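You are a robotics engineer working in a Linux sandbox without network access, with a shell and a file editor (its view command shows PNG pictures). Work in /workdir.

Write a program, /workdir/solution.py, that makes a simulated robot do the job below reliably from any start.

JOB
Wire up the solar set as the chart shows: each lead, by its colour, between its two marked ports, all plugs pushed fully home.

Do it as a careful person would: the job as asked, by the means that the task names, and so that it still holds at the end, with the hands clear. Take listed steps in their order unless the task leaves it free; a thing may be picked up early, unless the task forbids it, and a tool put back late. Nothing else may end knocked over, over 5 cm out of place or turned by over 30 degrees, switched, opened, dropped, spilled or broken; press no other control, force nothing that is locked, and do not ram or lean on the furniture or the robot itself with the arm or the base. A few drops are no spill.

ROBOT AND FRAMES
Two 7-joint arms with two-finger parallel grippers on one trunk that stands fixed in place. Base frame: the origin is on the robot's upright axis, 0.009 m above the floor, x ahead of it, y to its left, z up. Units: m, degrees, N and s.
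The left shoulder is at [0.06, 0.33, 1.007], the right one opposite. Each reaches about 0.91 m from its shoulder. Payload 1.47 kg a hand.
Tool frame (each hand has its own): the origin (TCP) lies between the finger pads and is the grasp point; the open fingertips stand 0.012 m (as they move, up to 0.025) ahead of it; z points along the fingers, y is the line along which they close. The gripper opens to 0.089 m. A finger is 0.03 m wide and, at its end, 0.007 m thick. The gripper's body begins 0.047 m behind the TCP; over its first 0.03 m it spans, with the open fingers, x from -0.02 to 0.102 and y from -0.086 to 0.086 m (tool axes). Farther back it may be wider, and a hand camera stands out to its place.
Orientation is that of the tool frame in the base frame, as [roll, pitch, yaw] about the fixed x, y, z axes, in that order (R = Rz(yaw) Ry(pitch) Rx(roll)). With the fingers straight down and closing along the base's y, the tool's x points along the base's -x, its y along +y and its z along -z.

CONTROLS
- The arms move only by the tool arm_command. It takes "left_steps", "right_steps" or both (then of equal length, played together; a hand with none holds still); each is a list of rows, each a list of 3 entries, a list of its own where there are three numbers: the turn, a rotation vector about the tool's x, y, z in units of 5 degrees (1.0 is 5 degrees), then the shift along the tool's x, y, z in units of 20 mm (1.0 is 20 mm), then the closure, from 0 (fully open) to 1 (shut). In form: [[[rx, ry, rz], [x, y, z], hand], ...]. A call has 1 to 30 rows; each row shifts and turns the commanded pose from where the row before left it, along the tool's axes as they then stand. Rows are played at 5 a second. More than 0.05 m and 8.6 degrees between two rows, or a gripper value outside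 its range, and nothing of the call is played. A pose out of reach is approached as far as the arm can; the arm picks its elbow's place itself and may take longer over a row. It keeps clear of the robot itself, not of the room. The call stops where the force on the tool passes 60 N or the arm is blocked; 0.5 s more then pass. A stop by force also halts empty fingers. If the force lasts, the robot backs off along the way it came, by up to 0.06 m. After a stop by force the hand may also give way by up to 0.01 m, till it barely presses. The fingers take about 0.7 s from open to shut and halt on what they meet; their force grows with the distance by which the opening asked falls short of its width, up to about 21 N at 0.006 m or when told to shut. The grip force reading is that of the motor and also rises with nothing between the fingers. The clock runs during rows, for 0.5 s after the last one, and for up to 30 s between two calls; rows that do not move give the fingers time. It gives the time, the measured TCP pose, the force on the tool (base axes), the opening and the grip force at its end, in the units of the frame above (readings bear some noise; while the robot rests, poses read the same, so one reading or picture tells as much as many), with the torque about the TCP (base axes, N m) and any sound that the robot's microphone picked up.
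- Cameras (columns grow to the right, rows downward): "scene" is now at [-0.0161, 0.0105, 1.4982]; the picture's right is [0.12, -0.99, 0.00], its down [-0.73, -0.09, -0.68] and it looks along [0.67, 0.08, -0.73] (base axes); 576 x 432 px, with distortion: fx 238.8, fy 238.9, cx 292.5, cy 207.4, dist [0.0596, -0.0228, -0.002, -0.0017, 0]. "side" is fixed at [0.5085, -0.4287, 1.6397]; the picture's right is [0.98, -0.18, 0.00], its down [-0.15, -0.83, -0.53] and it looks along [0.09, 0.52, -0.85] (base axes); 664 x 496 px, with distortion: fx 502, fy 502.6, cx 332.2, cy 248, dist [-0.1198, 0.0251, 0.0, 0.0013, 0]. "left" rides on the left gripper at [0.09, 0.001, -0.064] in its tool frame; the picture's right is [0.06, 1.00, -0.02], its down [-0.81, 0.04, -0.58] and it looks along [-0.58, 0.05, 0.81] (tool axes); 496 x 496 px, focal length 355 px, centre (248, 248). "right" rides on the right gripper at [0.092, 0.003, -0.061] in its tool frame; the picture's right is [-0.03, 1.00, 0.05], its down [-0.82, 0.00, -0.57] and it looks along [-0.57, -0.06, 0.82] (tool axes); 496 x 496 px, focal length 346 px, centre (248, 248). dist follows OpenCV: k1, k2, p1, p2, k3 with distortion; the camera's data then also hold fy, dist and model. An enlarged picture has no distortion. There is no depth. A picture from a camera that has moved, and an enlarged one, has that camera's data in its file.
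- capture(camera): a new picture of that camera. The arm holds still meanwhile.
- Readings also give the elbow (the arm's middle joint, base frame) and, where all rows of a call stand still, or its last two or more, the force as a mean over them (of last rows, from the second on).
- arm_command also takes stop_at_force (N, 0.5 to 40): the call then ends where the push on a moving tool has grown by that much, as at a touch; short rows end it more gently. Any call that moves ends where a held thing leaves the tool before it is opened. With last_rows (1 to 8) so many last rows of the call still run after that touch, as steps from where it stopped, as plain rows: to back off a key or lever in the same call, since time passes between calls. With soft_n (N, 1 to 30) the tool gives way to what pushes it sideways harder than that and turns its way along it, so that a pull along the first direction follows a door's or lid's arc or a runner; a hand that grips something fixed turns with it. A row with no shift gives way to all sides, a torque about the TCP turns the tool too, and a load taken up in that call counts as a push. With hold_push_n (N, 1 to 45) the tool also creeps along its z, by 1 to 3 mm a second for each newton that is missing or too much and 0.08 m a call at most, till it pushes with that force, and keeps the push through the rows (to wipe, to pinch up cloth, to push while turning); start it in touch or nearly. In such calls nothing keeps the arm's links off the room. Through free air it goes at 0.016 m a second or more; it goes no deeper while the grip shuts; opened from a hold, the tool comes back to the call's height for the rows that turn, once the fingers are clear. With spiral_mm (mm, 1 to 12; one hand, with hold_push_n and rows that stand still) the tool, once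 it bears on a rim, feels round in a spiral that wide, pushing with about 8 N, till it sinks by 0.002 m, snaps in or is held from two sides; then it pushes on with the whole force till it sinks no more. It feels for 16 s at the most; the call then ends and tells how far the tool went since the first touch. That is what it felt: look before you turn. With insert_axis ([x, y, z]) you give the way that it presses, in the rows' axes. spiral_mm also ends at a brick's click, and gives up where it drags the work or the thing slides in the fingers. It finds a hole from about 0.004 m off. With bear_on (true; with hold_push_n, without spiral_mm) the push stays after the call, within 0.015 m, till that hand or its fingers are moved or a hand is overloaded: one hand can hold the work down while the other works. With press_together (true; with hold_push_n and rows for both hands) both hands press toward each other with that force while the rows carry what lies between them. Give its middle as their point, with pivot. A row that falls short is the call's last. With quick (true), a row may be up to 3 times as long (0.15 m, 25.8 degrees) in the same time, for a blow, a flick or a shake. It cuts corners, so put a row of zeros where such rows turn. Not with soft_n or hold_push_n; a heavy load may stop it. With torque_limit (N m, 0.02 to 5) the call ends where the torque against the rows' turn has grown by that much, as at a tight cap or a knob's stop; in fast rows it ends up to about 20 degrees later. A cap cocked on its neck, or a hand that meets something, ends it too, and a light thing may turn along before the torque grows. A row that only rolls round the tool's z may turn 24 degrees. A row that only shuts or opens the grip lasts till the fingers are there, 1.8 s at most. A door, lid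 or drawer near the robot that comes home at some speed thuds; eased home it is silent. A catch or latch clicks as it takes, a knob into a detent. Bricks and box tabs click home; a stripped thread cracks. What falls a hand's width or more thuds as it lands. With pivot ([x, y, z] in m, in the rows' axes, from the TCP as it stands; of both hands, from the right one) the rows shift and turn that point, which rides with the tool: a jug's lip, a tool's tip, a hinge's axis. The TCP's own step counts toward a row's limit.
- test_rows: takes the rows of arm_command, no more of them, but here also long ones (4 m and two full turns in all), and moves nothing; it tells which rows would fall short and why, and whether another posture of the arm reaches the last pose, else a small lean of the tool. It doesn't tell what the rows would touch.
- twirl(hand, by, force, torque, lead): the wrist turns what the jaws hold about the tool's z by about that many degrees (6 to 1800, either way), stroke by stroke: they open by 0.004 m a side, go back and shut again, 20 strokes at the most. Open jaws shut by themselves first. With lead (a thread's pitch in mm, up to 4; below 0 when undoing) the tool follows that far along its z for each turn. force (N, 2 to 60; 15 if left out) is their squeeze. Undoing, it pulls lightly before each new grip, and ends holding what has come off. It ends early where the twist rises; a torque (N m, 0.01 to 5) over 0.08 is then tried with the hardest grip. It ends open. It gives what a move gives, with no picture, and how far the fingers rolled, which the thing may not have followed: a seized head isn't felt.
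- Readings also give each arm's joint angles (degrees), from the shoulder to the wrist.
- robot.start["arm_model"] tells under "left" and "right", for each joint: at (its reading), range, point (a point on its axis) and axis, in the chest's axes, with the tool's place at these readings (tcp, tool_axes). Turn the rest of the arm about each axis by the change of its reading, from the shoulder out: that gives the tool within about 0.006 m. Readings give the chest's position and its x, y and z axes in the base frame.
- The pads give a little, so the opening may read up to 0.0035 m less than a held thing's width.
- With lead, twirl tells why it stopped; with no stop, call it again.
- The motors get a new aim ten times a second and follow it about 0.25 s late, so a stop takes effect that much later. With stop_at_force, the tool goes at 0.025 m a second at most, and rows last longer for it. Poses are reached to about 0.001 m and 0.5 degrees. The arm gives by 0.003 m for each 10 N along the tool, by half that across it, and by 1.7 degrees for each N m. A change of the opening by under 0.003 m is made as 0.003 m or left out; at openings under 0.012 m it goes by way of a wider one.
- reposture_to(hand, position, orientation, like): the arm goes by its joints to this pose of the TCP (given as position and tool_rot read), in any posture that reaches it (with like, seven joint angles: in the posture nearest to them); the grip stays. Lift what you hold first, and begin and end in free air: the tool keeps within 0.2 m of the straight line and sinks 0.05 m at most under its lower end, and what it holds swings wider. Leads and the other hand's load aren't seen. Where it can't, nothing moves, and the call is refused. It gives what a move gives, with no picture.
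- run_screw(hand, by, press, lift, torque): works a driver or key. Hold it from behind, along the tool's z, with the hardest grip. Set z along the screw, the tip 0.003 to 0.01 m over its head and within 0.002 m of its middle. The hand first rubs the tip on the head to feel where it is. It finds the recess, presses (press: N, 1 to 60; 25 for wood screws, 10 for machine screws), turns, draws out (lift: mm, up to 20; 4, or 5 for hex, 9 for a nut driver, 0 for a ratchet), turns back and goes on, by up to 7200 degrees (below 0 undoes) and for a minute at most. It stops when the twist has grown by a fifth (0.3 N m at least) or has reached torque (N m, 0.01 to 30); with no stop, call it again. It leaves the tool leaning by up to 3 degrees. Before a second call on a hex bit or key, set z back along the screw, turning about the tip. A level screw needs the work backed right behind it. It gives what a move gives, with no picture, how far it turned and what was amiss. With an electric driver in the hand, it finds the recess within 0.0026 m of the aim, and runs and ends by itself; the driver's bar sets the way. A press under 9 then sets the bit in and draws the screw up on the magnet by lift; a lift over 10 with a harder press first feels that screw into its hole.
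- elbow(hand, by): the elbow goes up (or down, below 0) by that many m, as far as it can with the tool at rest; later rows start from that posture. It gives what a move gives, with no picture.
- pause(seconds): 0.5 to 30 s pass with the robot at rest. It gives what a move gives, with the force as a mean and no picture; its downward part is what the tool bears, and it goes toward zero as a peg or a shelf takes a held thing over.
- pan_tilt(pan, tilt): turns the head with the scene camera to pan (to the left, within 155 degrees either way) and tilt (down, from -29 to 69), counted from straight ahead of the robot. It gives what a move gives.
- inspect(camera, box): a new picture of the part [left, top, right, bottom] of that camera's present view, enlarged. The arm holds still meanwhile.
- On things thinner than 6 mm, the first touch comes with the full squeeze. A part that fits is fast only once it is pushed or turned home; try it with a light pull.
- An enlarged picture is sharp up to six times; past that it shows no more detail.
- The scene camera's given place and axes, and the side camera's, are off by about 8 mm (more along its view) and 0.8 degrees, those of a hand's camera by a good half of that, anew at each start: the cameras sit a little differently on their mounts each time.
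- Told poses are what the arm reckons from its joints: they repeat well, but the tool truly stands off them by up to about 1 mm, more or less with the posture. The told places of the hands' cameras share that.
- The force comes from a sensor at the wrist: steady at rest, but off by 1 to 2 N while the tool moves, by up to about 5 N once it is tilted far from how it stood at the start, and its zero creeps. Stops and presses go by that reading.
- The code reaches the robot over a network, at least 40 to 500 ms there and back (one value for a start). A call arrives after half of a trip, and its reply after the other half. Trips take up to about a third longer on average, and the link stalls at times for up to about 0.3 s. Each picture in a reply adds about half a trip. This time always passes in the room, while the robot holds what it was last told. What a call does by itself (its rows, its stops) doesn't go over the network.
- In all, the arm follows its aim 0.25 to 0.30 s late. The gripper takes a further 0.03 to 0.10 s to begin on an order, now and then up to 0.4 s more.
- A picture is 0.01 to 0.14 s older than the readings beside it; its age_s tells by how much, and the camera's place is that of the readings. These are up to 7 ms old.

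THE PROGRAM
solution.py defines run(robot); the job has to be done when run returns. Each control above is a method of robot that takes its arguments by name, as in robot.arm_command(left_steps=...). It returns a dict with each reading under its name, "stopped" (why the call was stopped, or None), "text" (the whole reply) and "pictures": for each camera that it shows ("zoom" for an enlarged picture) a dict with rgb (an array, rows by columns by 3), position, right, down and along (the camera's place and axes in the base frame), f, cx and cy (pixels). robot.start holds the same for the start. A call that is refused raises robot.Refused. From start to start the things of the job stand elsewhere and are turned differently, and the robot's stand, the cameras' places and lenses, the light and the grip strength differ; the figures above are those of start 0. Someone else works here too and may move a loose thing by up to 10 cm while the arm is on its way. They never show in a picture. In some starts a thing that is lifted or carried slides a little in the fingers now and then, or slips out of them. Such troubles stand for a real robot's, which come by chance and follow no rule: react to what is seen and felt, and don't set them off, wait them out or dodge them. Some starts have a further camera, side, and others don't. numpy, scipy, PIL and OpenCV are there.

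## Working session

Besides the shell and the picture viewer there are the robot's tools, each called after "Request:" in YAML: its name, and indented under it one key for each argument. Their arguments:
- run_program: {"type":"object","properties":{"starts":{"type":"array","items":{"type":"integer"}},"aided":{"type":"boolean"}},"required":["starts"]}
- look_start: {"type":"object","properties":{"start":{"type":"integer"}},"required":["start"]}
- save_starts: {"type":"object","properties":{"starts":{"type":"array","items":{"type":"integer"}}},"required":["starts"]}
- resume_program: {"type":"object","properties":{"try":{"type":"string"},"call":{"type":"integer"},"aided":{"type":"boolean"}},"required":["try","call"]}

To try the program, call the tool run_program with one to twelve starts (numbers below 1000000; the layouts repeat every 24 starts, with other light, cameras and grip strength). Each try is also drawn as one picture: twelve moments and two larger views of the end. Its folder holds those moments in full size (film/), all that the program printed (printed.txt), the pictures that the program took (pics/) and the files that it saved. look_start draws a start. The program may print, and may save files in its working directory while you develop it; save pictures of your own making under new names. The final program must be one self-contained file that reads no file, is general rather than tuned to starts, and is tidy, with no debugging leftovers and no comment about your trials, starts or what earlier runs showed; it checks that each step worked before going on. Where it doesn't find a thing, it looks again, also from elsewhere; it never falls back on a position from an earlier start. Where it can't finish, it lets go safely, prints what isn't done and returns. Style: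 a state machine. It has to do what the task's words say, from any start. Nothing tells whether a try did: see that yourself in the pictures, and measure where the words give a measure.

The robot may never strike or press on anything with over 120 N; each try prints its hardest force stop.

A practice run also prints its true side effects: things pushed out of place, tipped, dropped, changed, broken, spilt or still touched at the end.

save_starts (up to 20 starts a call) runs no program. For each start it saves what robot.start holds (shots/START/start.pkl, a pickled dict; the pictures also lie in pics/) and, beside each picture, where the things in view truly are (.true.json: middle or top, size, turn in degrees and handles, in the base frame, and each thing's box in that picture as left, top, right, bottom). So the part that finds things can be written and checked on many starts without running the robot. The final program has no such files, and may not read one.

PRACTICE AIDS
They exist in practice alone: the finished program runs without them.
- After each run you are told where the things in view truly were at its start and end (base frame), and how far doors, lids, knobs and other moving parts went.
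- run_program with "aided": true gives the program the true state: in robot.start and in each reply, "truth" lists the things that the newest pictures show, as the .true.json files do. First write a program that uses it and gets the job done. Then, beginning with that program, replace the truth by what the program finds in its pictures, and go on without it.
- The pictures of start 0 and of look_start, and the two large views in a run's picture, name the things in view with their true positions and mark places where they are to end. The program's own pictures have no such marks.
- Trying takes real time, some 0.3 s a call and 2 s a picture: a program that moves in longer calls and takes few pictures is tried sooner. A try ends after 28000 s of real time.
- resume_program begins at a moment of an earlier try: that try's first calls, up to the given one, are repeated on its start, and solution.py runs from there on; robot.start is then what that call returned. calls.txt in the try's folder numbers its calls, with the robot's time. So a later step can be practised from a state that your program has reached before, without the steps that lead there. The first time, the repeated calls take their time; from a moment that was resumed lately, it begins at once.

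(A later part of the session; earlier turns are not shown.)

```bash
cd /workdir && cat src/50_bench*
```

```text
# ---------------------------------------------------------------- the bench and its survey

TILT = 45.0                 # of the fingers, when a plug is held for plugging in
PORT_RISE = 39 * MM         # of the ports over the table, until the table has been touched
DEVICE_HEIGHTS = {'SOLAR PANEL': 0.08, 'CHARGE CONTROLLER': 0.11, 'HOUSE BATTERY': 0.115,
                  'WEATHER RADIO': 0.19, 'CAMP LANTERN': 0.19, 'CABIN FAN': 0.19}

# Heading against the row, tilt, roll, distance, and the port's place in the picture.
CALIBRATION_LOOKS = [(0, 45, 0, 0.22, -24, -26), (-35, 45, 0, 0.20, -24, -26), (-30, 62, 15, 0.22, 20, -24),
                     (0, 62, 0, 0.25, 0, 2), (0, 62, 0, 0.22, 0, -27), (30, 62, -15, 0.22, -20, -24),
                     (35, 45, 0, 0.20, 24, -26), (0, 45, 0, 0.22, 24, -26), (0, 36, 0, 0.24, 0, -29)]
PORT_LOOKS = [(0, 45, 0, 0.20, 24, -27), (0, 45, 0, 0.20, -24, -27), (0, 55, 0, 0.21, 0, -27),
              (20, 55, 0, 0.24, -20, -24), (-20, 55, 0, 0.24, 20, -24)]


class Bench:
    """The robot at the table: knows the ports, and moves the arms about in the free air."""

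    def __init__(self, robot):
        self.robot = robot
        self.head = Camera(robot, 'scene')
        self.gaze = list(robot.start['head pan, tilt'])
        self.arms = [Arm(robot, 'left'), Arm(robot, 'right')]
        self.sightings = {arm: [] for arm in self.arms}
        self.ports = []
        self.middle = self.head.whole.on_plane(self.head.whole.centre, UP * WORK_HEIGHT)
        self.heading = heading_of(self.middle)
        self.table = WORK_HEIGHT - PORT_RISE
        self.table_edges = None     # right, left and front
        self.obstacles = None       # boxes that the hands keep clear of
        self.touches = []           # heights at which the fingers have met the table

    def spot(self, left, out, up=0.0):
        """The point that far left of the row's middle, out from the faces and over the table."""
        return at_height(self.middle + leftward(self.heading) * left - ahead(self.heading) * out, self.table + up)

    def left_of(self, points):
        return (points - self.middle) @ leftward(self.heading)

    def out_of(self, points):
        return (self.middle - points) @ ahead(self.heading)

    def in_row_measures(self, points):
        return np.stack([self.left_of(points), self.out_of(points), points[..., 2] - self.table], -1)

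    def boxes(self):
        """Lowest and highest (left, out, up) of each device and of each plug that is in its port."""
        boxes = []
        for device, height in DEVICE_HEIGHTS.items():
            lefts, outs, _ = self.in_row_measures(np.array([p.point for p in self.ports if p.device == device])).T
            boxes.append([(lefts.min() - 0.036, -0.1, 0), (lefts.max() + 0.036, outs.mean(), height)])
            if device == 'SOLAR PANEL':
                boxes.append([(lefts.min() - 0.085, -0.15, 0), (lefts.max() + 0.085, -0.03, 0.21)])
        for port in self.ports:
            if port.filled:
                boxes.append(self.in_row_measures(port.point) + [(-0.008, 0, -0.006), (0.008, 0.034, 0.006)])
        return np.array(boxes)

    def gap_to_devices(self, points):
        """The gap between some points and the devices, their plugs and the chart behind them."""
        points = self.in_row_measures(points)[:, None]
        low, high = self.obstacles.transpose(1, 0, 2)
        beyond = np.maximum(low - points, points - high)
        gaps = np.linalg.norm(np.maximum(beyond, 0), axis=-1) + np.minimum(beyond.max(-1), 0)
        return float(min(gaps.min(), points[..., 1].min() + 0.14))

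    def clearance(self, position, axes, opening):
        return self.gap_to_devices(position + hand_outline(opening) @ axes.T)

    def wrist_passes(self, arm, poses):
        DBG.wrist(self.gap_to_devices(np.array([arm.wrist_at(*pose) for pose in poses])), arm)  # DBG
        wrists = np.array([arm.wrist_at(*pose) for pose in poses])
        return min(self.gap_to_devices(wrists), wrists[:, 2].min() - self.table - 0.02) > 0.045

    def front_margin(self, points):
        return self.table_edges[2] - self.out_of(points)

    def table_margin(self, points):
        """How far points lie inside the table's edges."""
        right, left, _ = self.table_edges
        lefts = self.left_of(points)
        return np.minimum(np.minimum(lefts - right, left - lefts), self.front_margin(points))

    def top_view(self, views, middle, width, depth, step, sought=None):
        sheet = Sheet(middle, -leftward(self.heading), -ahead(self.heading), width, depth, step)
        eye, blind = views[0].origin, np.zeros(sheet.shape, np.uint8)
        for low, high in self.obstacles[self.obstacles[:, 1, 2] > middle[2] - self.table + 0.02]:
            high[2] = min(high[2], eye[2] - self.table - 0.02)
            corners = np.array([self.spot(*corner) for corner in itertools.product(*zip(low, high + MM))])
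            shadow = eye + (corners - eye) * (middle[2] - eye[2]) / (corners[:, 2:] - eye[2])
            cv2.fillConvexPoly(blind, cv2.convexHull(np.int32(sheet.cell(shadow))), 1)
        return TopView(sheet, views, (blind == 0) & (self.table_margin(sheet.points) > 0), sought)

    def survey(self):
        """The whole table in front of the devices, as the head sees it with the arms out of the way."""
        for arm in self.arms:
            self.park(arm)
        self.head.capture()
        views = [self.head.enlarge_about(self.spot(left, 0.1), 0.17) for left in (0.39, 0.13, -0.13, -0.39)]
        self.table_edges = self.table_edges or self.find_table_edges(views)
        return self.top_view(views, self.spot(0, 0.09, 5 * MM), 1.1, 0.28, MM)

    def survey_by_hand(self, left):
        """One stretch of the table, as a hand's camera sees it from above."""
        middle = self.spot(left, 0.08)
        arm = min(self.arms, key=lambda arm: level_distance(arm.kinematics.shoulder, middle))
        self.hover(arm, middle, tool_axes(self.heading, 15), 0.42)
        views = [arm.camera.enlarge_about(self.spot(left + side, 0.08), 0.14) for side in (0.13, -0.13)]
        return self.top_view(views, self.spot(0, 0.09, 5 * MM), 1.1, 0.28, MM)

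    def find_table_edges(self, views):
        """Where the table's even shade ends to the right, to the left and in front."""
        sheet = Sheet(self.spot(0, 0.16), leftward(self.heading), -ahead(self.heading), 1.16, 0.28, 2 * MM)
        grey = sheet.draw(views)[0].mean(-1)
        light = np.log(cv2.medianBlur(np.uint8(grey), 15) + 5.0)
        lefts, outs = self.left_of(sheet.points[0]), self.out_of(sheet.points[:, 0])
        along_row, outward = np.median(light[outs < 0.15], 0), np.median(light[:, np.abs(lefts) < 0.35], 1)
        far_side = np.median(grey[outs < 0.06], 0)
        along_row -= far_side < 0.6 * ndimage.median_filter(far_side, 21)      # a dark slit before the next table

        def edge(profile, places, beyond, unseen):
            steps = places[(np.abs(np.gradient(profile)) > 0.035) & (places > beyond)]
            return min(steps, default=unseen) - 4 * MM

        half = edge(along_row, np.abs(lefts), 0.41, lefts.max()) - 0.01     # the row stands about in the middle
        edges = -edge(along_row, -lefts, 0.41, half), edge(along_row, lefts, 0.41, half)
        DBG.log('edges', *edges, edge(outward, outs, 0.12, outs.max()))  # DBG
        return *edges, edge(outward, outs, 0.12, outs.max())

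    def hover(self, arm, point, axes, least_height):
        """Brings a hand's camera straight over a point, with the hand as nearly in these axes as it can be."""
        spot = point + ahead(self.heading) * min(self.out_of(point) - 0.03, 0)
        toward = heading_of(point - arm.kinematics.shoulder)
        others = [tool_axes(toward + turn, tilt) for turn in (0, 45, -45, 90, -90) for tilt in (52, 22)]
        for choice in [axes] + sorted(others, key=lambda other: np.linalg.norm(turn_between(axes, other))):
            for height in least_height + np.arange(4) * 0.04:
                stand = at_height(spot, self.table + height) - choice @ arm.camera.mount_origin
                if self.clearance(stand, choice, FULL_OPENING) > 0.012:
                    break
            if arm.kinematics.comfort(stand, choice) > 0 and self.fly(arm, stand, choice):
                return
        raise Setback(f'the {arm.name} hand cannot get over the lead')

    def look_down(self, arm, colour, point, axes, height=0.23):
        """A close view from above of the lead that is thought to be at a point."""
        self.hover(arm, point, axes, height)
        view = arm.camera.enlarge_about(point, 0.07)
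        return self.top_view([view], point + UP * MM, 0.12, 0.12, 0.35 * MM, colour)

    def parking_poses(self, arm, targets):
        """High poses for an idle arm; first those that leave the head's view of the targets free."""
        eye = self.head.whole.origin
        sights = np.array([unit(target - eye) for target in targets])
        poses = []
        for swing in (20, 10, 35, 0, 50):
            position = at_height(arm.kinematics.shoulder + ahead(arm.side * swing) * 0.41, 1.27)
            axes = tool_axes(arm.side * swing, 30)
            angles = arm.kinematics.elbow_up_angles(position, axes)
            if angles is not None:
                joints = np.vstack([arm.kinematics.forward(np.radians(angles))[2][[0, 2, 5, 6]], position])
                links = np.vstack([np.linspace(a, b, 5)[1:] for a, b in zip(joints, joints[1:])]) - eye
                gap = np.sqrt(np.min(np.sum(links ** 2, 1)[:, None] - (links @ sights.T) ** 2))
                poses.append((min(gap, 0.11), position, axes))
        return [pose[1:] for pose in sorted(poses, key=lambda pose: -pose[0])]

    def rise(self, arm):
        """Takes the hand up and away from the devices."""
        if arm.aim[2] < self.table + 0.24:
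            back = ahead(self.heading) * np.clip(0.09 - self.out_of(arm.aim), 0, 0.06)
            low = at_height(arm.aim - back / 3, max(arm.aim[2], self.table + 0.09))
            arm.follow([(low, arm.aim_axes), (at_height(arm.aim - back, self.table + 0.25), arm.aim_axes)], 0.015)

    def park(self, arm, targets=None):
        if arm.parked and targets is None:
            return
        self.rise(arm)
        usual = [self.spot(left, out) for left in (-0.47, 0, 0.52) for out in (0, 0.2)]
        poses = self.parking_poses(arm, targets or usual)
        if not any(arm.reposture(*pose) for pose in poses):
            arm.follow([(at_height(arm.aim, max(arm.aim[2], 1.1)), arm.aim_axes), poses[0]])
            arm.reposture(*poses[0])
        arm.parked = targets is None

    def way_to(self, arm, position, axes, opening):
        """Poses that lead an empty hand to a pose, high enough to pass the devices."""
        for lift in (None, 0.12, 0.16, 0.2, 0.26):
            way = [(position, axes)]
            if lift:
                height = max(arm.aim[2], position[2], self.table + lift)
                way = [(at_height(arm.aim, height), arm.aim_axes), (at_height(position, height), axes)] + way
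            gaps = [self.clearance(*pose, opening) for pose in arm.rows(way, 0.02, 10)[1]]
            if min(gaps) >= min(0.015, gaps[0], gaps[-1]):
                break
        return way

    def fly(self, arm, position, axes, opening=FULL_OPENING, onward=()):
        """Takes an empty hand to a pose over the table, in a posture that also reaches the onward poses."""
        if arm.kinematics.spare_reach(position, axes) < 3 * MM:
            return False
        for other in self.arms:
            if other is not arm:
                self.park(other)
        if abs(arm.width - opening) > 2 * MM:
            arm.set_opening(opening)
        parked = arm.aim[2] > self.table + 0.4
        for posture_at in ([] if parked else [None]) + [(position, axes), *onward[-1:]]:
            if posture_at:
                self.rise(arm)
                above = posture_at[0] - ahead(self.heading) * max(0.06 - self.out_of(posture_at[0]), 0)
                arm.reposture(at_height(above, max(above[2], self.table + 0.29)), posture_at[1])
            way = self.way_to(arm, position, axes, opening)
            poses = way + list(onward)
            if (self.wrist_passes(arm, poses) and arm.can_follow(poses) and arm.follow(way)
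                    and self.wrist_passes(arm, poses[len(way) - 1:])):
                return bool(np.linalg.norm(arm.position - position) < 6 * MM)
        return False

    def turn_head(self, pan, tilt):
        self.robot.pan_tilt(pan=float(pan), tilt=float(tilt))

    def find_ports(self):
        for pan, tilt, sight in ((0, 0, None), (0, 5, -0.4), (0, -5, 0.4), (30, 0, None), (-30, 0, None)):
            if pan or tilt:
                self.turn_head(self.gaze[0] + pan, self.gaze[1] + tilt)
            for arm in self.arms:
                self.park(arm, sight and [self.spot(sight, 0)])
            for middle, heading in guess_rows(self.head.capture()) + [(self.middle, self.heading)]:
                views = [self.head.enlarge_about(middle + leftward(heading) * left, 0.16)
                         for left in (0.36, 0.12, -0.12, -0.36)]
                try:
                    self.ports = name_ports(views, middle, heading)
                except Setback as setback:  # DBG
                    DBG.log(setback)  # DBG
                    continue  # DBG
                except Setback:
                    continue
                self.middle, self.heading = fit_row([port.point for port in self.ports])
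                self.obstacles = self.boxes()
                return
        raise Setback('the ports were not found')

    def read_chart(self):
        for radius, up in ((0.3, 0.26), (0.25, 0.26), (0.36, 0.3), (0.28, 0.2)):
            for arm in self.arms:
                if radius != 0.3 or arm.side * self.heading > 20:
                    self.park(arm, [self.spot(left, -0.33, 0.4) for left in (-0.25, -0.1, 0.1, 0.25)])
            self.head.capture()
            try:
                return read_chart(self.head.enlarge_about(self.spot(0, -0.25, up), radius), self.ports)
            except Setback as setback:  # DBG
                DBG.log(setback)  # DBG
            except Setback:
                continue
        raise Setback('the chart could not be read')

    def look_at_port(self, arm, port, look, doubt):
        """Adds a sighting of the port by this hand's camera; tells whether that worked."""
        turn, tilt, roll, distance, right, down = look
        guess = port.as_seen_by.get(arm, port.point)
        toward = np.clip(wrap(heading_of(guess - arm.kinematics.shoulder) - self.heading), -45, 45)
        for give in (0, 0.3, 0.6):
            axes = tool_axes(self.heading + turn + give * (toward - turn), tilt, roll)
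            stand = arm.camera.stand_for(guess, axes, distance + give * 0.1, right, down)
            if arm.kinematics.spare_reach(stand, axes) > 0.015:
                break
        if not self.fly(arm, stand, axes):
            return False
        view = arm.camera.enlarge_about(guess, 1.3 * doubt + 0.012)
        pixel = sight_port(view, port, guess, self.heading, doubt)
        if pixel is None and doubt > 0.007: DBG.log('not sighted', port, look)  # DBG
        if pixel is not None:
            self.sightings[arm].append((port, view, pixel, arm.angles))
        return pixel is not None

    def shows_empty(self, arm, port):
        """Whether the opening of a port that this hand has measured can be seen, with no plug in it."""
        for look in PORT_LOOKS[:2]:
            if self.look_at_port(arm, port, look, 0.006):
                _, view, pixel, _ = self.sightings[arm].pop()
                if np.linalg.norm(sight_miss(view, pixel, port.place_for(arm), arm.camera.fix)) < 2 * MM:
                    return True
        return False

    def calibrate(self, arm, port):
        """Finds how this arm's joints and camera truly sit, from looks at two ports out of many poses."""
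        sightings = self.sightings[arm] = []
        arm.camera.fix = np.zeros(6)
        for look in ((0, 55, 0, 0.3, 14, -20), (0, 55, 0, 0.3, -14, -20), (20, 55, 0, 0.34, 0, -20),
                     (-20, 55, 0, 0.34, 0, -20)):
            if len(sightings) < 2:
                self.look_at_port(arm, port, look, 0.045)
        if len(sightings) < 2:
            raise Setback(f'the {arm.name} hand did not see the port {port}')
        port.as_seen_by[arm] = meeting_point([view.ray(pixel) for _, view, pixel, _ in sightings])
        if np.linalg.norm(port.as_seen_by[arm] - port.point) > 0.08:
            del port.as_seen_by[arm]
            raise Setback(f'the {arm.name} hand mistook the port {port}')
        self.update_row()
        for look in CALIBRATION_LOOKS:
            self.look_at_port(arm, port, look, 0.012)
        if len(sightings) < 6:
            raise Setback(f'the {arm.name} hand got too few looks at the port {port}')
        self.adjust(arm)
        within_reach = [other for other in self.ports
                        if not other.filled and arm.kinematics.comfort(*socket_pose(self, other)) > 0.02]
        farthest = max(within_reach, key=lambda other: level_distance(other.point, port.point), default=port)
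        for look in PORT_LOOKS[:3] + CALIBRATION_LOOKS[1::4]:
            self.look_at_port(arm, farthest, look, 0.014)
        self.adjust(arm)

    def see_to_camera(self, arm, attempt):
        """Calibrates a hand's camera unless that is done; each attempt takes another port for it."""
        if len(self.sightings[arm]) < 6:
            by_reach = sorted((port for port in self.ports if not port.filled),
                              key=lambda port: abs(level_distance(port.point, arm.kinematics.shoulder) - 0.7))
            self.calibrate(arm, by_reach[attempt % len(by_reach[:3])])

    def measure(self, arm, port):
        """Measures a port with the hand that is to plug into it."""
        self.see_to_camera(arm, port.attempts)
        known = len(self.sightings[arm])
        for look in PORT_LOOKS:
            if self.looks_at(arm, port) < 2:
                self.look_at_port(arm, port, look, 0.014)
        if len(self.sightings[arm]) > known:
            self.adjust(arm)
        if self.looks_at(arm, port) < 2:
            raise Setback(f'the port {port} could not be measured')

    def looks_at(self, arm, port):
        return sum(seen is port for seen, *_ in self.sightings[arm])

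    def adjust(self, arm):
        sightings = self.sightings[arm]
        errors, places, misses = adjust_arm(arm.kinematics, sightings)
        while misses.max() > 1.2 * MM:
            DBG.log('drop sighting', misses * 1000)  # DBG
            del sightings[misses.argmax()]
            errors, places, misses = adjust_arm(arm.kinematics, sightings)
        if len(sightings) < 6 or np.any(np.abs(errors) > 5 * ARM_DOUBT):
            sightings.clear()
            raise Setback(f'the looks of the {arm.name} hand do not agree')
        arm.camera.fix, arm.joint_errors = errors[:6], errors[6:]
        for port, place in places.items():
            if self.looks_at(arm, port) >= 2:
                port.as_seen_by[arm] = place
        DBG.log('adjust', arm.name, (errors * 1000).round(1), 'miss %.2f %.2f' % (misses.mean() * 1000, misses.max() * 1000), port.label, place)  # DBG
        self.update_row()

    def update_row(self):
        """Brings the head's camera, and the ports that only it has seen, in line with the hands."""
        measured = [port for port in self.ports if port.as_seen_by]
        for port in measured:
            port.point = np.mean(list(port.as_seen_by.values()), 0)
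        likely_fix = np.array([8 * MM, 8 * MM, 14 * MM, 0.014, 0.014, 0.014])
        self.head.fix = least_squares(lambda fix: np.concatenate(
            [sight_miss(*port.sighting, port.point, fix) / MM for port in measured] + [fix / likely_fix]),
            np.zeros(6), x_scale=MM).x
        height = np.median([port.point[2] for port in measured])
        for port in self.ports:
            if not port.as_seen_by:
                view, pixel = port.sighting
                port.point = view.correct(self.head.fix).on_plane(pixel, UP * height)
        self.middle, self.heading = fit_row([port.point for port in self.ports])
        self.table = np.median(self.touches or [height - PORT_RISE])
        self.obstacles = self.boxes()
```

```bash
cd /workdir && cat src/70_machine*
```

```text
# ---------------------------------------------------------------- the state machine

MOST_ATTEMPTS = 20          # for one port, pulling its lead into the open included
MOST_LOOKS = 8              # for leads that the usual view of the table shows no way to take
FIRM_PUSH = 30.0            # N, on a plug that is held by its sides and would slip under more
HARDEST_PUSH = 44.0         # N, with the toes behind its body
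FLUSH = 0.65 * MM           # the most by which a plug that was home may seem to have come out again
# For each new grip on a plug, the tries: mm left of and over the port, and the most N with which to bear on its rim.
AIMS = [[(0, 0, 15), (0, -2, 13), (0, 2, 13), (2, 0, 13), (-2, 0, 13)],
        [(0, 0, 30), (0, -3.5, 15), (0, 3.5, 15)]]


@dataclass(eq=False)
class Errand:
    """The plug that is being dealt with."""
    port: Port
    grip: Grip
    plug: Plug = None
    hold: np.ndarray = None      # where the fingers are to take hold
    dragged: str = ''            # for a drag: the colour of the lead that is to be moved
    drag: tuple = None           # and the shift and turn that it is to get
    haul: list = None            # for a lead that hangs from the table: the hand's way along it
    shoulder: np.ndarray = None  # of a held plug: the middle of its body's front, in tool axes
    skew: float = 0.0            # and by how many degrees it sits turned between the fingers
    socket: np.ndarray = None    # where the held plug is to meet its port
    missed: bool = False         # its tip has met the rim
    snapped: bool = False        # it has been heard to snap home
    gap: float = 0.0             # between the body of a plug in its port and the device's face
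    presses: int = 0             # that the plug has got from behind

    @property
    def arm(self):
        return self.grip.arm

    @property
    def askew(self):
        return abs(self.skew) > 4 or abs(self.shoulder[1]) > 4 * MM


class Wiring:
    """Each state is a method that does one step, checks it and returns the next state."""

    def __init__(self, robot):
        self.bench = Bench(robot)
        self.errand = None
        self.view = None
        self.loose = {}          # for each colour, its plugs that lie on the table
        self.cords = {}          # and, once it is plugged in, its lead from there on
        self.failures = []       # errands that went wrong
        self.crowded = set()     # ports whose plugs have had no room for the fingers since a lead was last moved
        self.to_check = []       # ports whose plugs are to be looked at next
        self.checked = set()     # ports that have been looked at since a lead was last moved
        self.further_looks = 0
        self.dice = np.random.default_rng(0)

    def run(self):
        state = self.find_ports
        while state:
            DBG.log('>>', state.__name__, self.errand and (str(self.errand.port), self.errand.arm.name) if state.__name__ in ('take_plug', 'drag_lead', 'haul_lead') else '')  # DBG
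            try:
                state = state()
            except (Setback, ValueError, LookupError, self.bench.robot.Refused) as setback:
                DBG.log('SETBACK', setback, '' if isinstance(setback, Setback) else 'BUG ' + __import__('traceback').format_exc())  # DBG
                state = self.state_after(setback) if state != self.finish else None

    def state_after(self, setback):
        """A failed errand is wound up; a view of the table that makes no sense is taken anew."""
        if self.errand:
            return self.recover
        self.further_looks += 1
        if self.view and self.further_looks < MOST_LOOKS:
            return self.survey
        print(f'Giving up: {setback}.')
        return self.finish

    # ------------------------------------------------------------ looking and choosing

    def find_ports(self):
        self.bench.find_ports()
        return self.read_chart

    def read_chart(self):
        self.bench.read_chart()
        return self.measure_row

    def measure_row(self):
        """Measures the outermost ports from close by, which also lines up the head's camera."""
        bench = self.bench
        by_place = sorted(bench.ports, key=lambda port: bench.left_of(port.point))
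        for end in (by_place[:4], by_place[:-5:-1]):
            for port in end:
                pose = socket_pose(bench, port)
                with contextlib.suppress(Setback):
                    bench.measure(max(bench.arms, key=lambda arm: arm.kinematics.comfort(*pose)), port)
                    break
                DBG.log('SETBACK measure_row', port)  # DBG
        if not any(port.as_seen_by for port in bench.ports):
            raise Setback('no port could be measured')
        return self.survey

    def survey(self):
        self.errand = None
        DBG.snapshot(self)  # DBG
        return self.take_stock(self.bench.survey())

    def look_again(self):
        """Looks from a hand for a lead that the head has found no way to take."""
        bench = self.bench
        ports = [port for port in bench.ports if not port.filled]
        rounds, which = divmod(self.further_looks, len(ports))
        self.further_looks += 1
        left = np.clip(bench.left_of(ports[which].point) + (0, 0.15, -0.15)[rounds % 3], -0.3, 0.3)
        with contextlib.suppress(Setback):
            return self.take_stock(bench.survey_by_hand(left))
        return self.survey

    def take_stock(self, view):
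        """Finds the leads in a view of the table; a loose plug too many casts doubt on those that are plugged in."""
        self.view = view
        for colour in COLOURS:
            plugs = view.plugs(colour)
            filled = [port for port in self.bench.ports if port.colour == colour and port.filled]
            self.loose[colour] = plugs[:2 - len(filled)]
            if sum(plug.score > 0.85 for plug in plugs) + len(filled) > 2:
                self.to_check += [port for port in filled if port not in self.checked.union(self.to_check)]
            if filled:
                self.cords[colour] = view.hanging_cord(colour, [port.point for port in filled], self.loose[colour])
        DBG.survey(self)  # DBG
        return self.next_check if self.to_check else self.choose

    def open_ports(self, colour):
        return [port for port in self.bench.ports if port.colour == colour and not port.filled]

    def partner(self, port):
        return next(other for other in self.bench.ports if other.colour == port.colour and other is not port)

    def lead_ends(self, colour):
        """For each open port of a lead: the port, its plug, and the lead from that end on."""
        ports, plugs = self.open_ports(colour), self.loose[colour]
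        if len(ports) < 2:
            cords = [self.cords[colour][::-1]] * len(ports)
        else:
            tips = [plug.point(BODY_LENGTH / 2) for plug in plugs]
            sure = all(plug.score > 0.75 for plug in plugs)
            cords = [self.view.cord(colour, *tips)] if sure else [self.view.cord(colour, tip) for tip in tips]
            cords = (cords + [cords[0][::-1]])[:2]
        ends = [(plug, cord) if plug else self.unseen_end(colour, cord)
                for plug, cord in itertools.zip_longest(plugs, cords) if plug or len(cord) > 4]
        if colour == 'black' and len(plugs) == 2:
            ports.sort(key=lambda port: PLUG_SIZES[port.kind][0])
            ends.sort(key=lambda end: end[0].width)
        else:
            ports.sort(key=lambda port: self.bench.left_of(port.point))
            ends.sort(key=lambda end: self.bench.left_of(end[0].middle))
        return [(port, *end) for port, end in zip(ports, ends)]

    def unseen_end(self, colour, cord):
        """The likely plug at the beginning of a cord, and the cord with what may hang over the table's edge."""
        if self.bench.table_margin(cord[0]) < 0.015:
            cord = np.vstack([cord[0] + np.outer(np.arange(12, 0, -1) * CORD_STEP, unit(cord[0] - cord[4])), cord])
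        return end_plug(colour, cord[::4]), cord

    def choose(self):
        """Saves a lead from sliding off the table, or frees a cornered plug, or else picks the easiest to plug in."""
        bench, errands = self.bench, []
        for colour in COLOURS:
            ends = self.lead_ends(colour)
            in_peril = len(self.open_ports(colour)) == 2 and any(on_brink(bench, plug, cord) for _, plug, cord in ends)
            for port, plug, cord in (end for end in ends if end[0].attempts < MOST_ATTEMPTS):
                errands += self.edge_errands(port, plug, cord, in_peril) + self.hauling_errands(port, plug, cord)
                errands += (self.plug_errands(port, plug, cord, in_peril)
                            or self.drag_errands(port, plug, cord) + self.clearing_errands(port, plug))
        DBG.log('choose', [(e.port.colour, e.port.label, e.arm.name[0], 'H' if e.haul else 'T' if not e.dragged else 'P' if e.plug else e.dragged[:3], round(float(e.grip.cost), 1)) for e in errands])  # DBG
        if errands:
            self.errand = min(errands, key=lambda errand: errand.grip.cost + 0.4 * errand.port.attempts)
            self.errand.port.attempts += 1
            self.checked.clear()
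            return self.haul_lead if self.errand.haul else self.drag_lead if self.errand.dragged else self.measure_port
        hopeful = any(not port.filled and port.attempts < MOST_ATTEMPTS for port in bench.ports)
        if hopeful and self.further_looks < MOST_LOOKS:
            return self.look_again
        self.to_check = sorted((port for port in bench.ports if port.filled and port not in self.checked),
                               key=lambda port: (port.plugged_by.side, bench.left_of(port.point)))
        return self.next_check if self.to_check else self.finish

    def plug_errands(self, port, plug, cord, in_peril):
        """Ways to take a plug straight to its port; once that is done, its lead can no longer fall."""
        errands = []
        if not plug.score and self.bench.table_margin(plug.middle) < 0.015:
            return []
        for arm in self.bench.arms:
            failures = self.failures_at(port, arm, plug.middle)
            grip = failures < 2 and port not in self.crowded and plug_grip(self.bench, self.view, arm, plug, port)
            if grip:
                doubts = 2 * (failures + port.missed_by.count(arm)) + (not self.bench.sightings[arm])
                grip.cost += (-20 if in_peril else self.order_cost(port)) + self.aftermath(port, plug, cord) + doubts
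                errands.append(Errand(port, grip, plug, plug.middle))
        return errands

    def failures_at(self, port, arm, place, dragged=''):
        return sum((errand.port, errand.arm, errand.dragged) == (port, arm, dragged)
                   and level_distance(errand.hold, place) < 0.02 for errand in self.failures)

    def order_cost(self, port):
        """Higher for a lead that will hang around others which are not yet done."""
        low, high = sorted(self.bench.left_of(end.point) for end in (port, self.partner(port)))
        return 6 * len({other.colour for other in self.bench.ports
                        if not other.filled and low < self.bench.left_of(other.point) < high})

    def aftermath(self, port, plug, cord):
        """Higher for a move that shoves slack across the table, buries the other end or covers other plugs."""
        bench, outward, partner = self.bench, -ahead(self.bench.heading), self.partner(port)
        far_end, cost = partner.point, -2.0       # a lead that is fast at one end only may spring off the table
        if not partner.filled and len(cord) > 30:
            links = cord[:14:-4]
            drawn = trailed(links, at_height(port.point + outward * 0.075 - links[-1], 0))
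            before, after = (resting_cost(bench, self.view, end_plug(port.colour, line), partner)
                             for line in (links, drawn))
            slack = level_distance(plug.middle, cord[-1]) - level_distance(port.point + outward * 0.07, cord[-1])
            far_end, cost = drawn[0], 20 * max(slack - 0.05, 0) + 0.5 * np.clip(after - before, 0, 5)
        bow = 0.17 if partner.filled else 0.11
        corners = [port.point, port.point + outward * bow, far_end + outward * bow * partner.filled, far_end]
        t = np.linspace(0, 1, 40)[:, None]
        curve = np.hstack([(1 - t) ** 3, 3 * t * (1 - t) ** 2, 3 * t ** 2 * (1 - t), t ** 3]) @ corners
        return cost + 3.5 * hindrance(curve, self.other_plugs(port.colour))

    def other_plugs(self, *colours):
        return [plug for colour in COLOURS if colour not in colours for plug in self.loose[colour]]

    def chance(self, port):
        """A random cost that grows with the attempts, so that what has not helped is not done over and over."""
        return self.dice.random() * 0.2 * port.attempts

    def drag_errands(self, port, plug, cord):
        """Ways to take hold of a lead near a plug that cannot be taken where it lies, and to move it."""
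        bench, partner, chance = self.bench, self.partner(port), functools.partial(self.chance, port)
        holds = [(cord[:i + 1], heading_of(cord[i - 2] - cord[i + 2]), CORD_WIDTH)
                 for i in range(9 if plug.score else 3, len(cord) - 8, 2) if cord[i, 2] < bench.table + 0.015]
        if len(cord) > 8:
            body = plug.point(np.array([BODY_LENGTH / 2, -2 * MM]))
            holds.insert(0, (body, plug.heading, PLUG_SIZES[port.kind][0]))
        grips = []
        for tail, heading, thickness in holds:
            if len(tail) > 44 and len(grips) > 2:
                break
            grip = drag_grip(bench, self.view, bench.arms, port.colour, tail[-1], heading, thickness)
            if grip:
                grip.cost += 1.2 + len(tail) / 12 + chance()
                grip.cost += 2 * self.failures_at(port, grip.arm, tail[-1], port.colour)
                grips.append((grip, tail))
        cornered = bench.table_margin(plug.middle) < 0 or plug.score and not any(
            plug_grip(bench, self.view, arm, plug, port) for arm in bench.arms)
        errands = []
        for grip, tail in sorted(grips, key=lambda option: option[0].cost)[:3]:
            cost, *drag = best_drag(bench, self.view, port, tail, cord[len(tail) + 1:],
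                                    partner.point if partner.filled else None, self.other_plugs(port.colour), chance)
            if cornered and port.attempts < 5 and grip.crowd < CROWDED:
                grip.cost = (grip.cost + cost) / 5 - 3
            else:
                grip.cost += cost + self.order_cost(port)
            if cost < np.inf:
                errands.append(Errand(port, grip, plug if len(tail) == 2 else None, tail[-1], port.colour, drag))
        return errands

    def clearing_errands(self, port, plug):
        """Ways to move other leads off a plug."""
        bench, chance, errands = self.bench, functools.partial(self.chance, port), []
        for colour in other_colours(port.colour):
< truncated lines 271-527 >
...g)
            arm.move(*pose, stride=2 * MM, twist=3.0, stop_at_force=10)
            error = self.shut_on_plug(table)
        return error

    def shut_on_plug(self, table):
        """Shuts the fingers on the plug on the table; gives how much too far it sticks out of them."""
        errand, arm, partner = self.errand, self.errand.arm, self.partner(self.errand.port)
        arm.set_opening(0)
        if plug_kind(partner.colour, arm.width) != errand.port.kind and not partner.filled:
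            errand.port = partner if arm in partner.as_seen_by else errand.port
        self.check_width()
        shoulder = arm.position + arm.axes @ HEEL + ahead(heading_of(arm.axes[:, 2])) * SHOULDER_LEAD
        height = max(PLUG_SIZES[errand.port.kind][1], (arm.width - MM) * (errand.port.kind == 'round'))
        errand.shoulder = arm.axes.T @ (at_height(shoulder, table + height / 2) - arm.position)
        return self.sight_shoulder()

    def sight_shoulder(self):
        """Looks by how much the held plug sticks out of the fingers farther than it should."""
        errand, arm = self.errand, self.errand.arm
        heading, guess = heading_of(arm.axes[:, 2]), arm.position + arm.axes @ errand.shoulder
        view = arm.camera.enlarge_about(guess, 0.025)
        guess = arm.position + arm.axes @ errand.shoulder
        shoulder, errand.skew = held_shoulder(view, errand.port.colour, arm.width, guess, heading)
        errand.shoulder = arm.axes.T @ (shoulder - arm.position)
        DBG.log('hold', (shoulder - guess) @ ahead(heading) * 1000, arm.width, errand.shoulder[1] * -1000, errand.skew)  # DBG
        return (arm.axes @ (errand.shoulder - HEEL)) @ ahead(heading) - SHOULDER_LEAD

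    def check_width(self):
        port, width = self.errand.port, self.errand.arm.width
        cornerwise = 1.45 if port.kind == 'round' else 1.22
        most = cornerwise if self.errand.grip.crowd < 5 else 1.15
        if not 0.85 < width / PLUG_SIZES[port.kind][0] < most or plug_kind(port.colour, width) != port.kind:
            DBG.log('bad width', width)  # DBG
            raise Setback(f'the fingers are not shut on the {port.colour} plug alone')

    def check_hold(self, error=None):
        """The fingers have to hold the right plug alone, and it has to stand clear of their toes."""
        self.check_width()
        if not -3 * MM < (self.sight_shoulder() if error is None else error) < 4 * MM or self.errand.askew:
            raise Setback(f'the {self.errand.port.colour} plug does not sit well in the fingers')

    def carry_plug(self):
        errand, arm = self.errand, self.errand.arm
        arm.move(arm.aim + UP * 4 * MM)
        if not arm.follow(self.carrying_way(errand.grip, errand.port)[1:], stop_at_force=8):
            self.slacken(arm)
            raise Setback(f'the {errand.port.colour} plug did not come along')
        DBG.inhand(self, 'carried')  # DBG
        self.check_hold()
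        return self.line_up

    def line_up(self):
        """Looks at the port from where the held plug was looked at, so that the camera's errors cancel."""
        errand, arm, heading = self.errand, self.errand.arm, self.bench.heading
        errand.socket = errand.port.place_for(arm)
        view = arm.camera.enlarge_about(errand.socket, 0.025)
        pixel = sight_port(view, errand.port, errand.socket, heading, 5 * MM)
        if pixel is not None:
            aside = (view.on_plane(pixel, errand.socket, ahead(heading)) - errand.socket) @ leftward(heading)
            DBG.log('aside', errand.port.kind, aside * 1000, (view.on_plane(pixel, errand.socket, ahead(heading)) - errand.socket)[2] * 1000, errand.shoulder[1] * -1000)  # DBG
            errand.socket = errand.socket + leftward(heading) * aside * (abs(aside) < 4 * MM)
        else: DBG.log('aside', errand.port.kind, 'none')  # DBG
        arm.aim, arm.aim_axes = arm.position, arm.axes
        return self.push_plug

    def push_plug(self):
        """Pushes the held plug home; where its tip meets the rim, it tries again a little higher or lower."""
        bench, errand, arm, port = self.bench, self.errand, self.errand.arm, self.errand.port
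        inward, axes, tip = ahead(bench.heading), tool_axes(bench.heading, TILT), PLUG_SIZES[port.kind][2]

        def gap(position):
            return (errand.socket - position - axes @ errand.shoulder) @ inward

        def enough(force, gain):
            depth = tip - gap(arm.position)
            if depth < 2.3 * MM and gain < 0.4 * MM:
                return force > most_on_rim * (0.6 if depth < 0.2 * MM else 1)
            return force > (25 if depth > tip + 3 * MM else FIRM_PUSH)      # that deep, the toes meet the face

        for left, up, most_on_rim in AIMS[len(port.missed_by) % len(AIMS)]:
            before = (errand.socket - axes @ errand.shoulder - inward * (tip + 3 * MM)
                      + (leftward(bench.heading) * left + UP * up) * MM)
            slack = arm.aim - arm.position
            way = [(at_height(before - inward * 3 * MM + slack, arm.aim[2]), axes), (before + slack, axes)]
            errand.missed = True
            if not arm.follow(way, 0.006):
                break
            arm.settle(before, 0.3 * MM)
            DBG.begin(port, gap, before)  # DBG
            reached = arm.push(inward, enough)
            DBG.log('pushed', gap(reached) * 1000, arm.heard)  # DBG
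            if not arm.heard_snap() and gap(reached) < tip - 3.5 * MM and self.sight_shoulder() < -tip:
                break       # the plug has given way in the fingers
            if arm.heard_snap() or gap(reached) < tip - 3.5 * MM:
                port.filled, port.plugged_by, port.plug_length = True, arm, errand.plug.length
                errand.missed = port.snapped = False
                self.crowded.clear()
                self.let_go(arm, arm.width + 0.01)
                DBG.inhand(self, 'left')  # DBG
                return self.check_plug
            arm.move(before - inward * 6 * MM, stride=2 * MM)
            self.check_hold()
        raise Setback(f'the {port.colour} plug did not go into {port}')

    # ------------------------------------------------------------ seeing that the plugs are home

    def next_check(self):
        self.errand = None
        if not self.to_check:
            return self.survey
        port = self.to_check.pop()
        port.plugged_by.heard.clear()
        self.errand = Errand(port, Grip(port.plugged_by, *socket_pose(self.bench, port), 0.026))
        return self.check_plug

    def check_plug(self):
        """Looks from above how far the plug in a port stands off the device's face."""
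        bench, errand, arm, port = self.bench, self.errand, self.errand.arm, self.errand.port
        self.checked.add(port)
        snapped = arm.heard_snap()
        port.home = port.home or snapped
        to_rear = -ahead(bench.heading) * port.plug_length
        view = bench.look_down(arm, port.colour, port.as_seen_by[arm] + to_rear, tool_axes(bench.heading, TILT))
        rear = Plug(port.colour, port.place_for(arm) + to_rear, bench.heading)
        DBG.near(self, view, [])  # DBG
        body = view.area([port.colour], rear.middle, rear.heading, range(-2, 14), range(-4, 5))
        gap = view.body_end(rear, -1, -3 * MM, 8 * MM)
        unmoved, errand.gap = errand.presses and abs(gap - errand.gap) < MM, gap
        port.filled = snapped and body > 60 or not bench.shows_empty(arm, port)
        DBG.log('gap', port, port.filled, body, gap * 1000, snapped)  # DBG
        seen = port.filled and (body > 60 or port.colour == 'black')
        errand.snapped |= snapped
        port.snapped |= snapped
        if errand.snapped:      # the gap then mostly tells by how much the plug's length was misjudged
            widest = (4 if unmoved else 2.5 if snapped else 1.2) * MM
        else:
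            widest = 1.2 * MM if errand.presses > 1 else FLUSH
        port.home = seen and port.snapped and gap < widest
        if port.home and (snapped or errand.presses > 1):
            port.plug_length += gap
        bench.update_row()
        if port.home or not port.filled:
            return self.next_check
        return self.press_plug if errand.presses < 3 else self.pull_plug

    def reach_around(self, position, axes):
        """Brings the open fingers down around a plug that is in its port, and shuts them."""
        arm, port = self.errand.arm, self.errand.port
        above = position + UP * 0.03
        for opening, force in ((0.026, 5), (0.04, 8)):
            if self.bench.fly(arm, above, axes, opening, [(position, axes)]):
                if arm.move(position, stop_at_force=force):
                    break
                arm.move(above)
        else:
            raise Setback(f'the fingers cannot get at the plug in {port}')
        arm.settle(position)
        arm.set_opening(0)
        DBG.log('boot', arm.width, arm.force)  # DBG

    def press_plug(self):
        """Pushes a plug farther in: first by its body, which also rights it, then with the toes behind its body."""
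        errand, arm, port = self.errand, self.errand.arm, self.errand.port
        inward, axes = ahead(self.bench.heading), tool_axes(self.bench.heading, TILT)
        shoulder = port.place_for(arm) - inward * errand.gap
        if errand.presses:
            start = shoulder - inward * (port.plug_length + 2.5 * MM) - axes @ TOE
        else:
            start = shoulder - inward * (SHOULDER_LEAD + 2 * MM) - UP * 0.012 - axes @ HEEL
        self.reach_around(start, axes)
        if arm.width < 2 * MM and not errand.presses:
            port.filled = False
            raise Setback(f'there is no plug in {port}')
        DBG.begin(port, lambda p: errand.gap + (start - p) @ inward)  # DBG
        if arm.width > CORD_WIDTH:
            most, beyond = (HARDEST_PUSH, 6 * MM) if errand.presses else (FIRM_PUSH, 3 * MM)
            arm.push(inward, lambda force, _: force > most or (arm.position - start) @ inward > errand.gap + beyond)
        DBG.log('pressed', (arm.position - start) * 1000, arm.heard)  # DBG
        self.let_go(arm, 0.026)
        errand.presses += 1
        self.checked -= {near for near in self.checked if near.home and level_distance(near.point, port.point) < 0.12}
        return self.check_plug

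    def pull_plug(self):
        """Takes hold of a plug that will not go home, to lay it down and begin afresh."""
        port = self.errand.port
        if port.attempts < MOST_ATTEMPTS:
            self.reach_around(*socket_pose(self.bench, port, self.errand.gap))
            port.filled = False
            self.bench.update_row()
        raise Setback(f'the {port.colour} plug does not go home in {port}')

    # ------------------------------------------------------------ setbacks and the end

    def lay_down(self, errand):
        """Puts what the fingers hold on the table; from the height of the ports, on a free spot close by."""
        bench, arm = self.bench, errand.arm
        heel, axes = arm.aim + arm.aim_axes @ HEEL, arm.aim_axes
        if heel[2] > bench.table + 0.025:
            heading = heading_of(axes[:, 0])
            spots = [bench.spot(bench.left_of(heel) + left, out)
                     for left in (0, 0.03, -0.03, 0.06, -0.06) for out in (0.06, 0.09, 0.12)]
            spot = min(spots, key=lambda spot: 8 * level_distance(spot, heel) + resting_cost(
                bench, self.view, Plug(errand.port.colour, spot + ahead(heading) * 0.012, heading), errand.port))
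            arm.move(arm.aim - ahead(bench.heading) * max(0.06 - bench.out_of(heel), 0), stop_at_force=30)
            high = max(arm.aim[2], bench.table + 0.085)
            arm.follow([(at_height(arm.aim, high), axes), (at_height(spot - axes @ HEEL, high), axes)], stop_at_force=8)
        arm.move(at_height(arm.aim, bench.table - (axes @ HEEL)[2] + 2 * MM), stop_at_force=5)

    def spread_lead(self, errand):
        """Carries a plug away from its lead's fast end, since it is a tight loop that twists a plug onto its edge."""
        bench, arm, partner = self.bench, errand.arm, self.partner(errand.port)
        side = np.sign(bench.left_of(errand.port.point) - bench.left_of(partner.point))
        heel = bench.spot(bench.left_of(errand.port.point) + side * self.dice.uniform(0.05, 0.09), 0.125, 0.02)
        axes = tool_axes(bench.heading + side * self.dice.uniform(70, 110), TILT)
        way = [(arm.aim + UP * 0.02, arm.aim_axes), (heel - axes @ HEEL, axes)]
        if partner.filled and min(bench.clearance(*pose, 0.025) for pose in arm.rows(way, 0.02, 10)[1]) > 0:
            DBG.log('spread')  # DBG
            if arm.can_follow(way) and not arm.follow(way, stop_at_force=5):
                self.slacken(arm)
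            self.lay_down(errand)

    def tip_over(self, errand):
        """Rolls the hand about a flat plug that it holds on edge, so that the plug will fall onto its face."""
        bench, arm = self.bench, errand.arm
        pivot, poses = arm.aim + arm.aim_axes @ HEEL, []
        for angle in self.dice.permutation([55, -55]):
            roll = Rotation.from_rotvec(ahead(heading_of(arm.aim_axes[:, 0])) * angle, degrees=True).as_matrix()
            position, axes = pivot + roll @ (arm.aim - pivot), roll @ arm.aim_axes
            position[2] = bench.table + 3 * MM - (hand_outline(0.025) @ axes[2]).min()
            poses.append((position, axes))
        for position, axes in poses:
            lifted = at_height(arm.aim, position[2] + 0.025)
            way = [(lifted, arm.aim_axes), (position + UP * 0.012, axes), (position, axes)]
            if bench.clearance(position, axes, 0.025) > 5 * MM and bench.wrist_passes(arm, way) and arm.can_follow(way):
                DBG.log('tip over', position)  # DBG
                arm.follow(way, stop_at_force=8)
                return

    def recover(self):
        """Lays down whatever the hand holds and takes the hand away."""
        errand, arm = self.errand, self.errand.arm
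        self.errand = None
        if errand.hold is not None:
            self.failures.append(errand)
        if errand.missed:
            errand.port.missed_by.append(arm)
        if arm.closure == 1 and arm.width > MM:
            self.lay_down(errand)
            if errand.plug and errand.port.kind != 'round' and 7.5 * MM < arm.width < 10.8 * MM:
                self.spread_lead(errand)
                self.tip_over(errand)
        if arm.aim[2] < self.bench.table + 0.1:
            self.let_go(arm, max(arm.width + 0.01 * (arm.closure == 1), 0.02))
        return self.next_check

    def finish(self):
        """Tells what is left undone and takes both hands clear."""
        undone = [str(port) for port in self.bench.ports if not port.home]
        if undone or not self.bench.ports:
            print('Not done: no plug is home in', ', '.join(undone) or 'any port')
        for arm in self.bench.arms:
            self.bench.park(arm)
        DBG.end(self)  # DBG


def run(robot):
    Wiring(robot).run()
```

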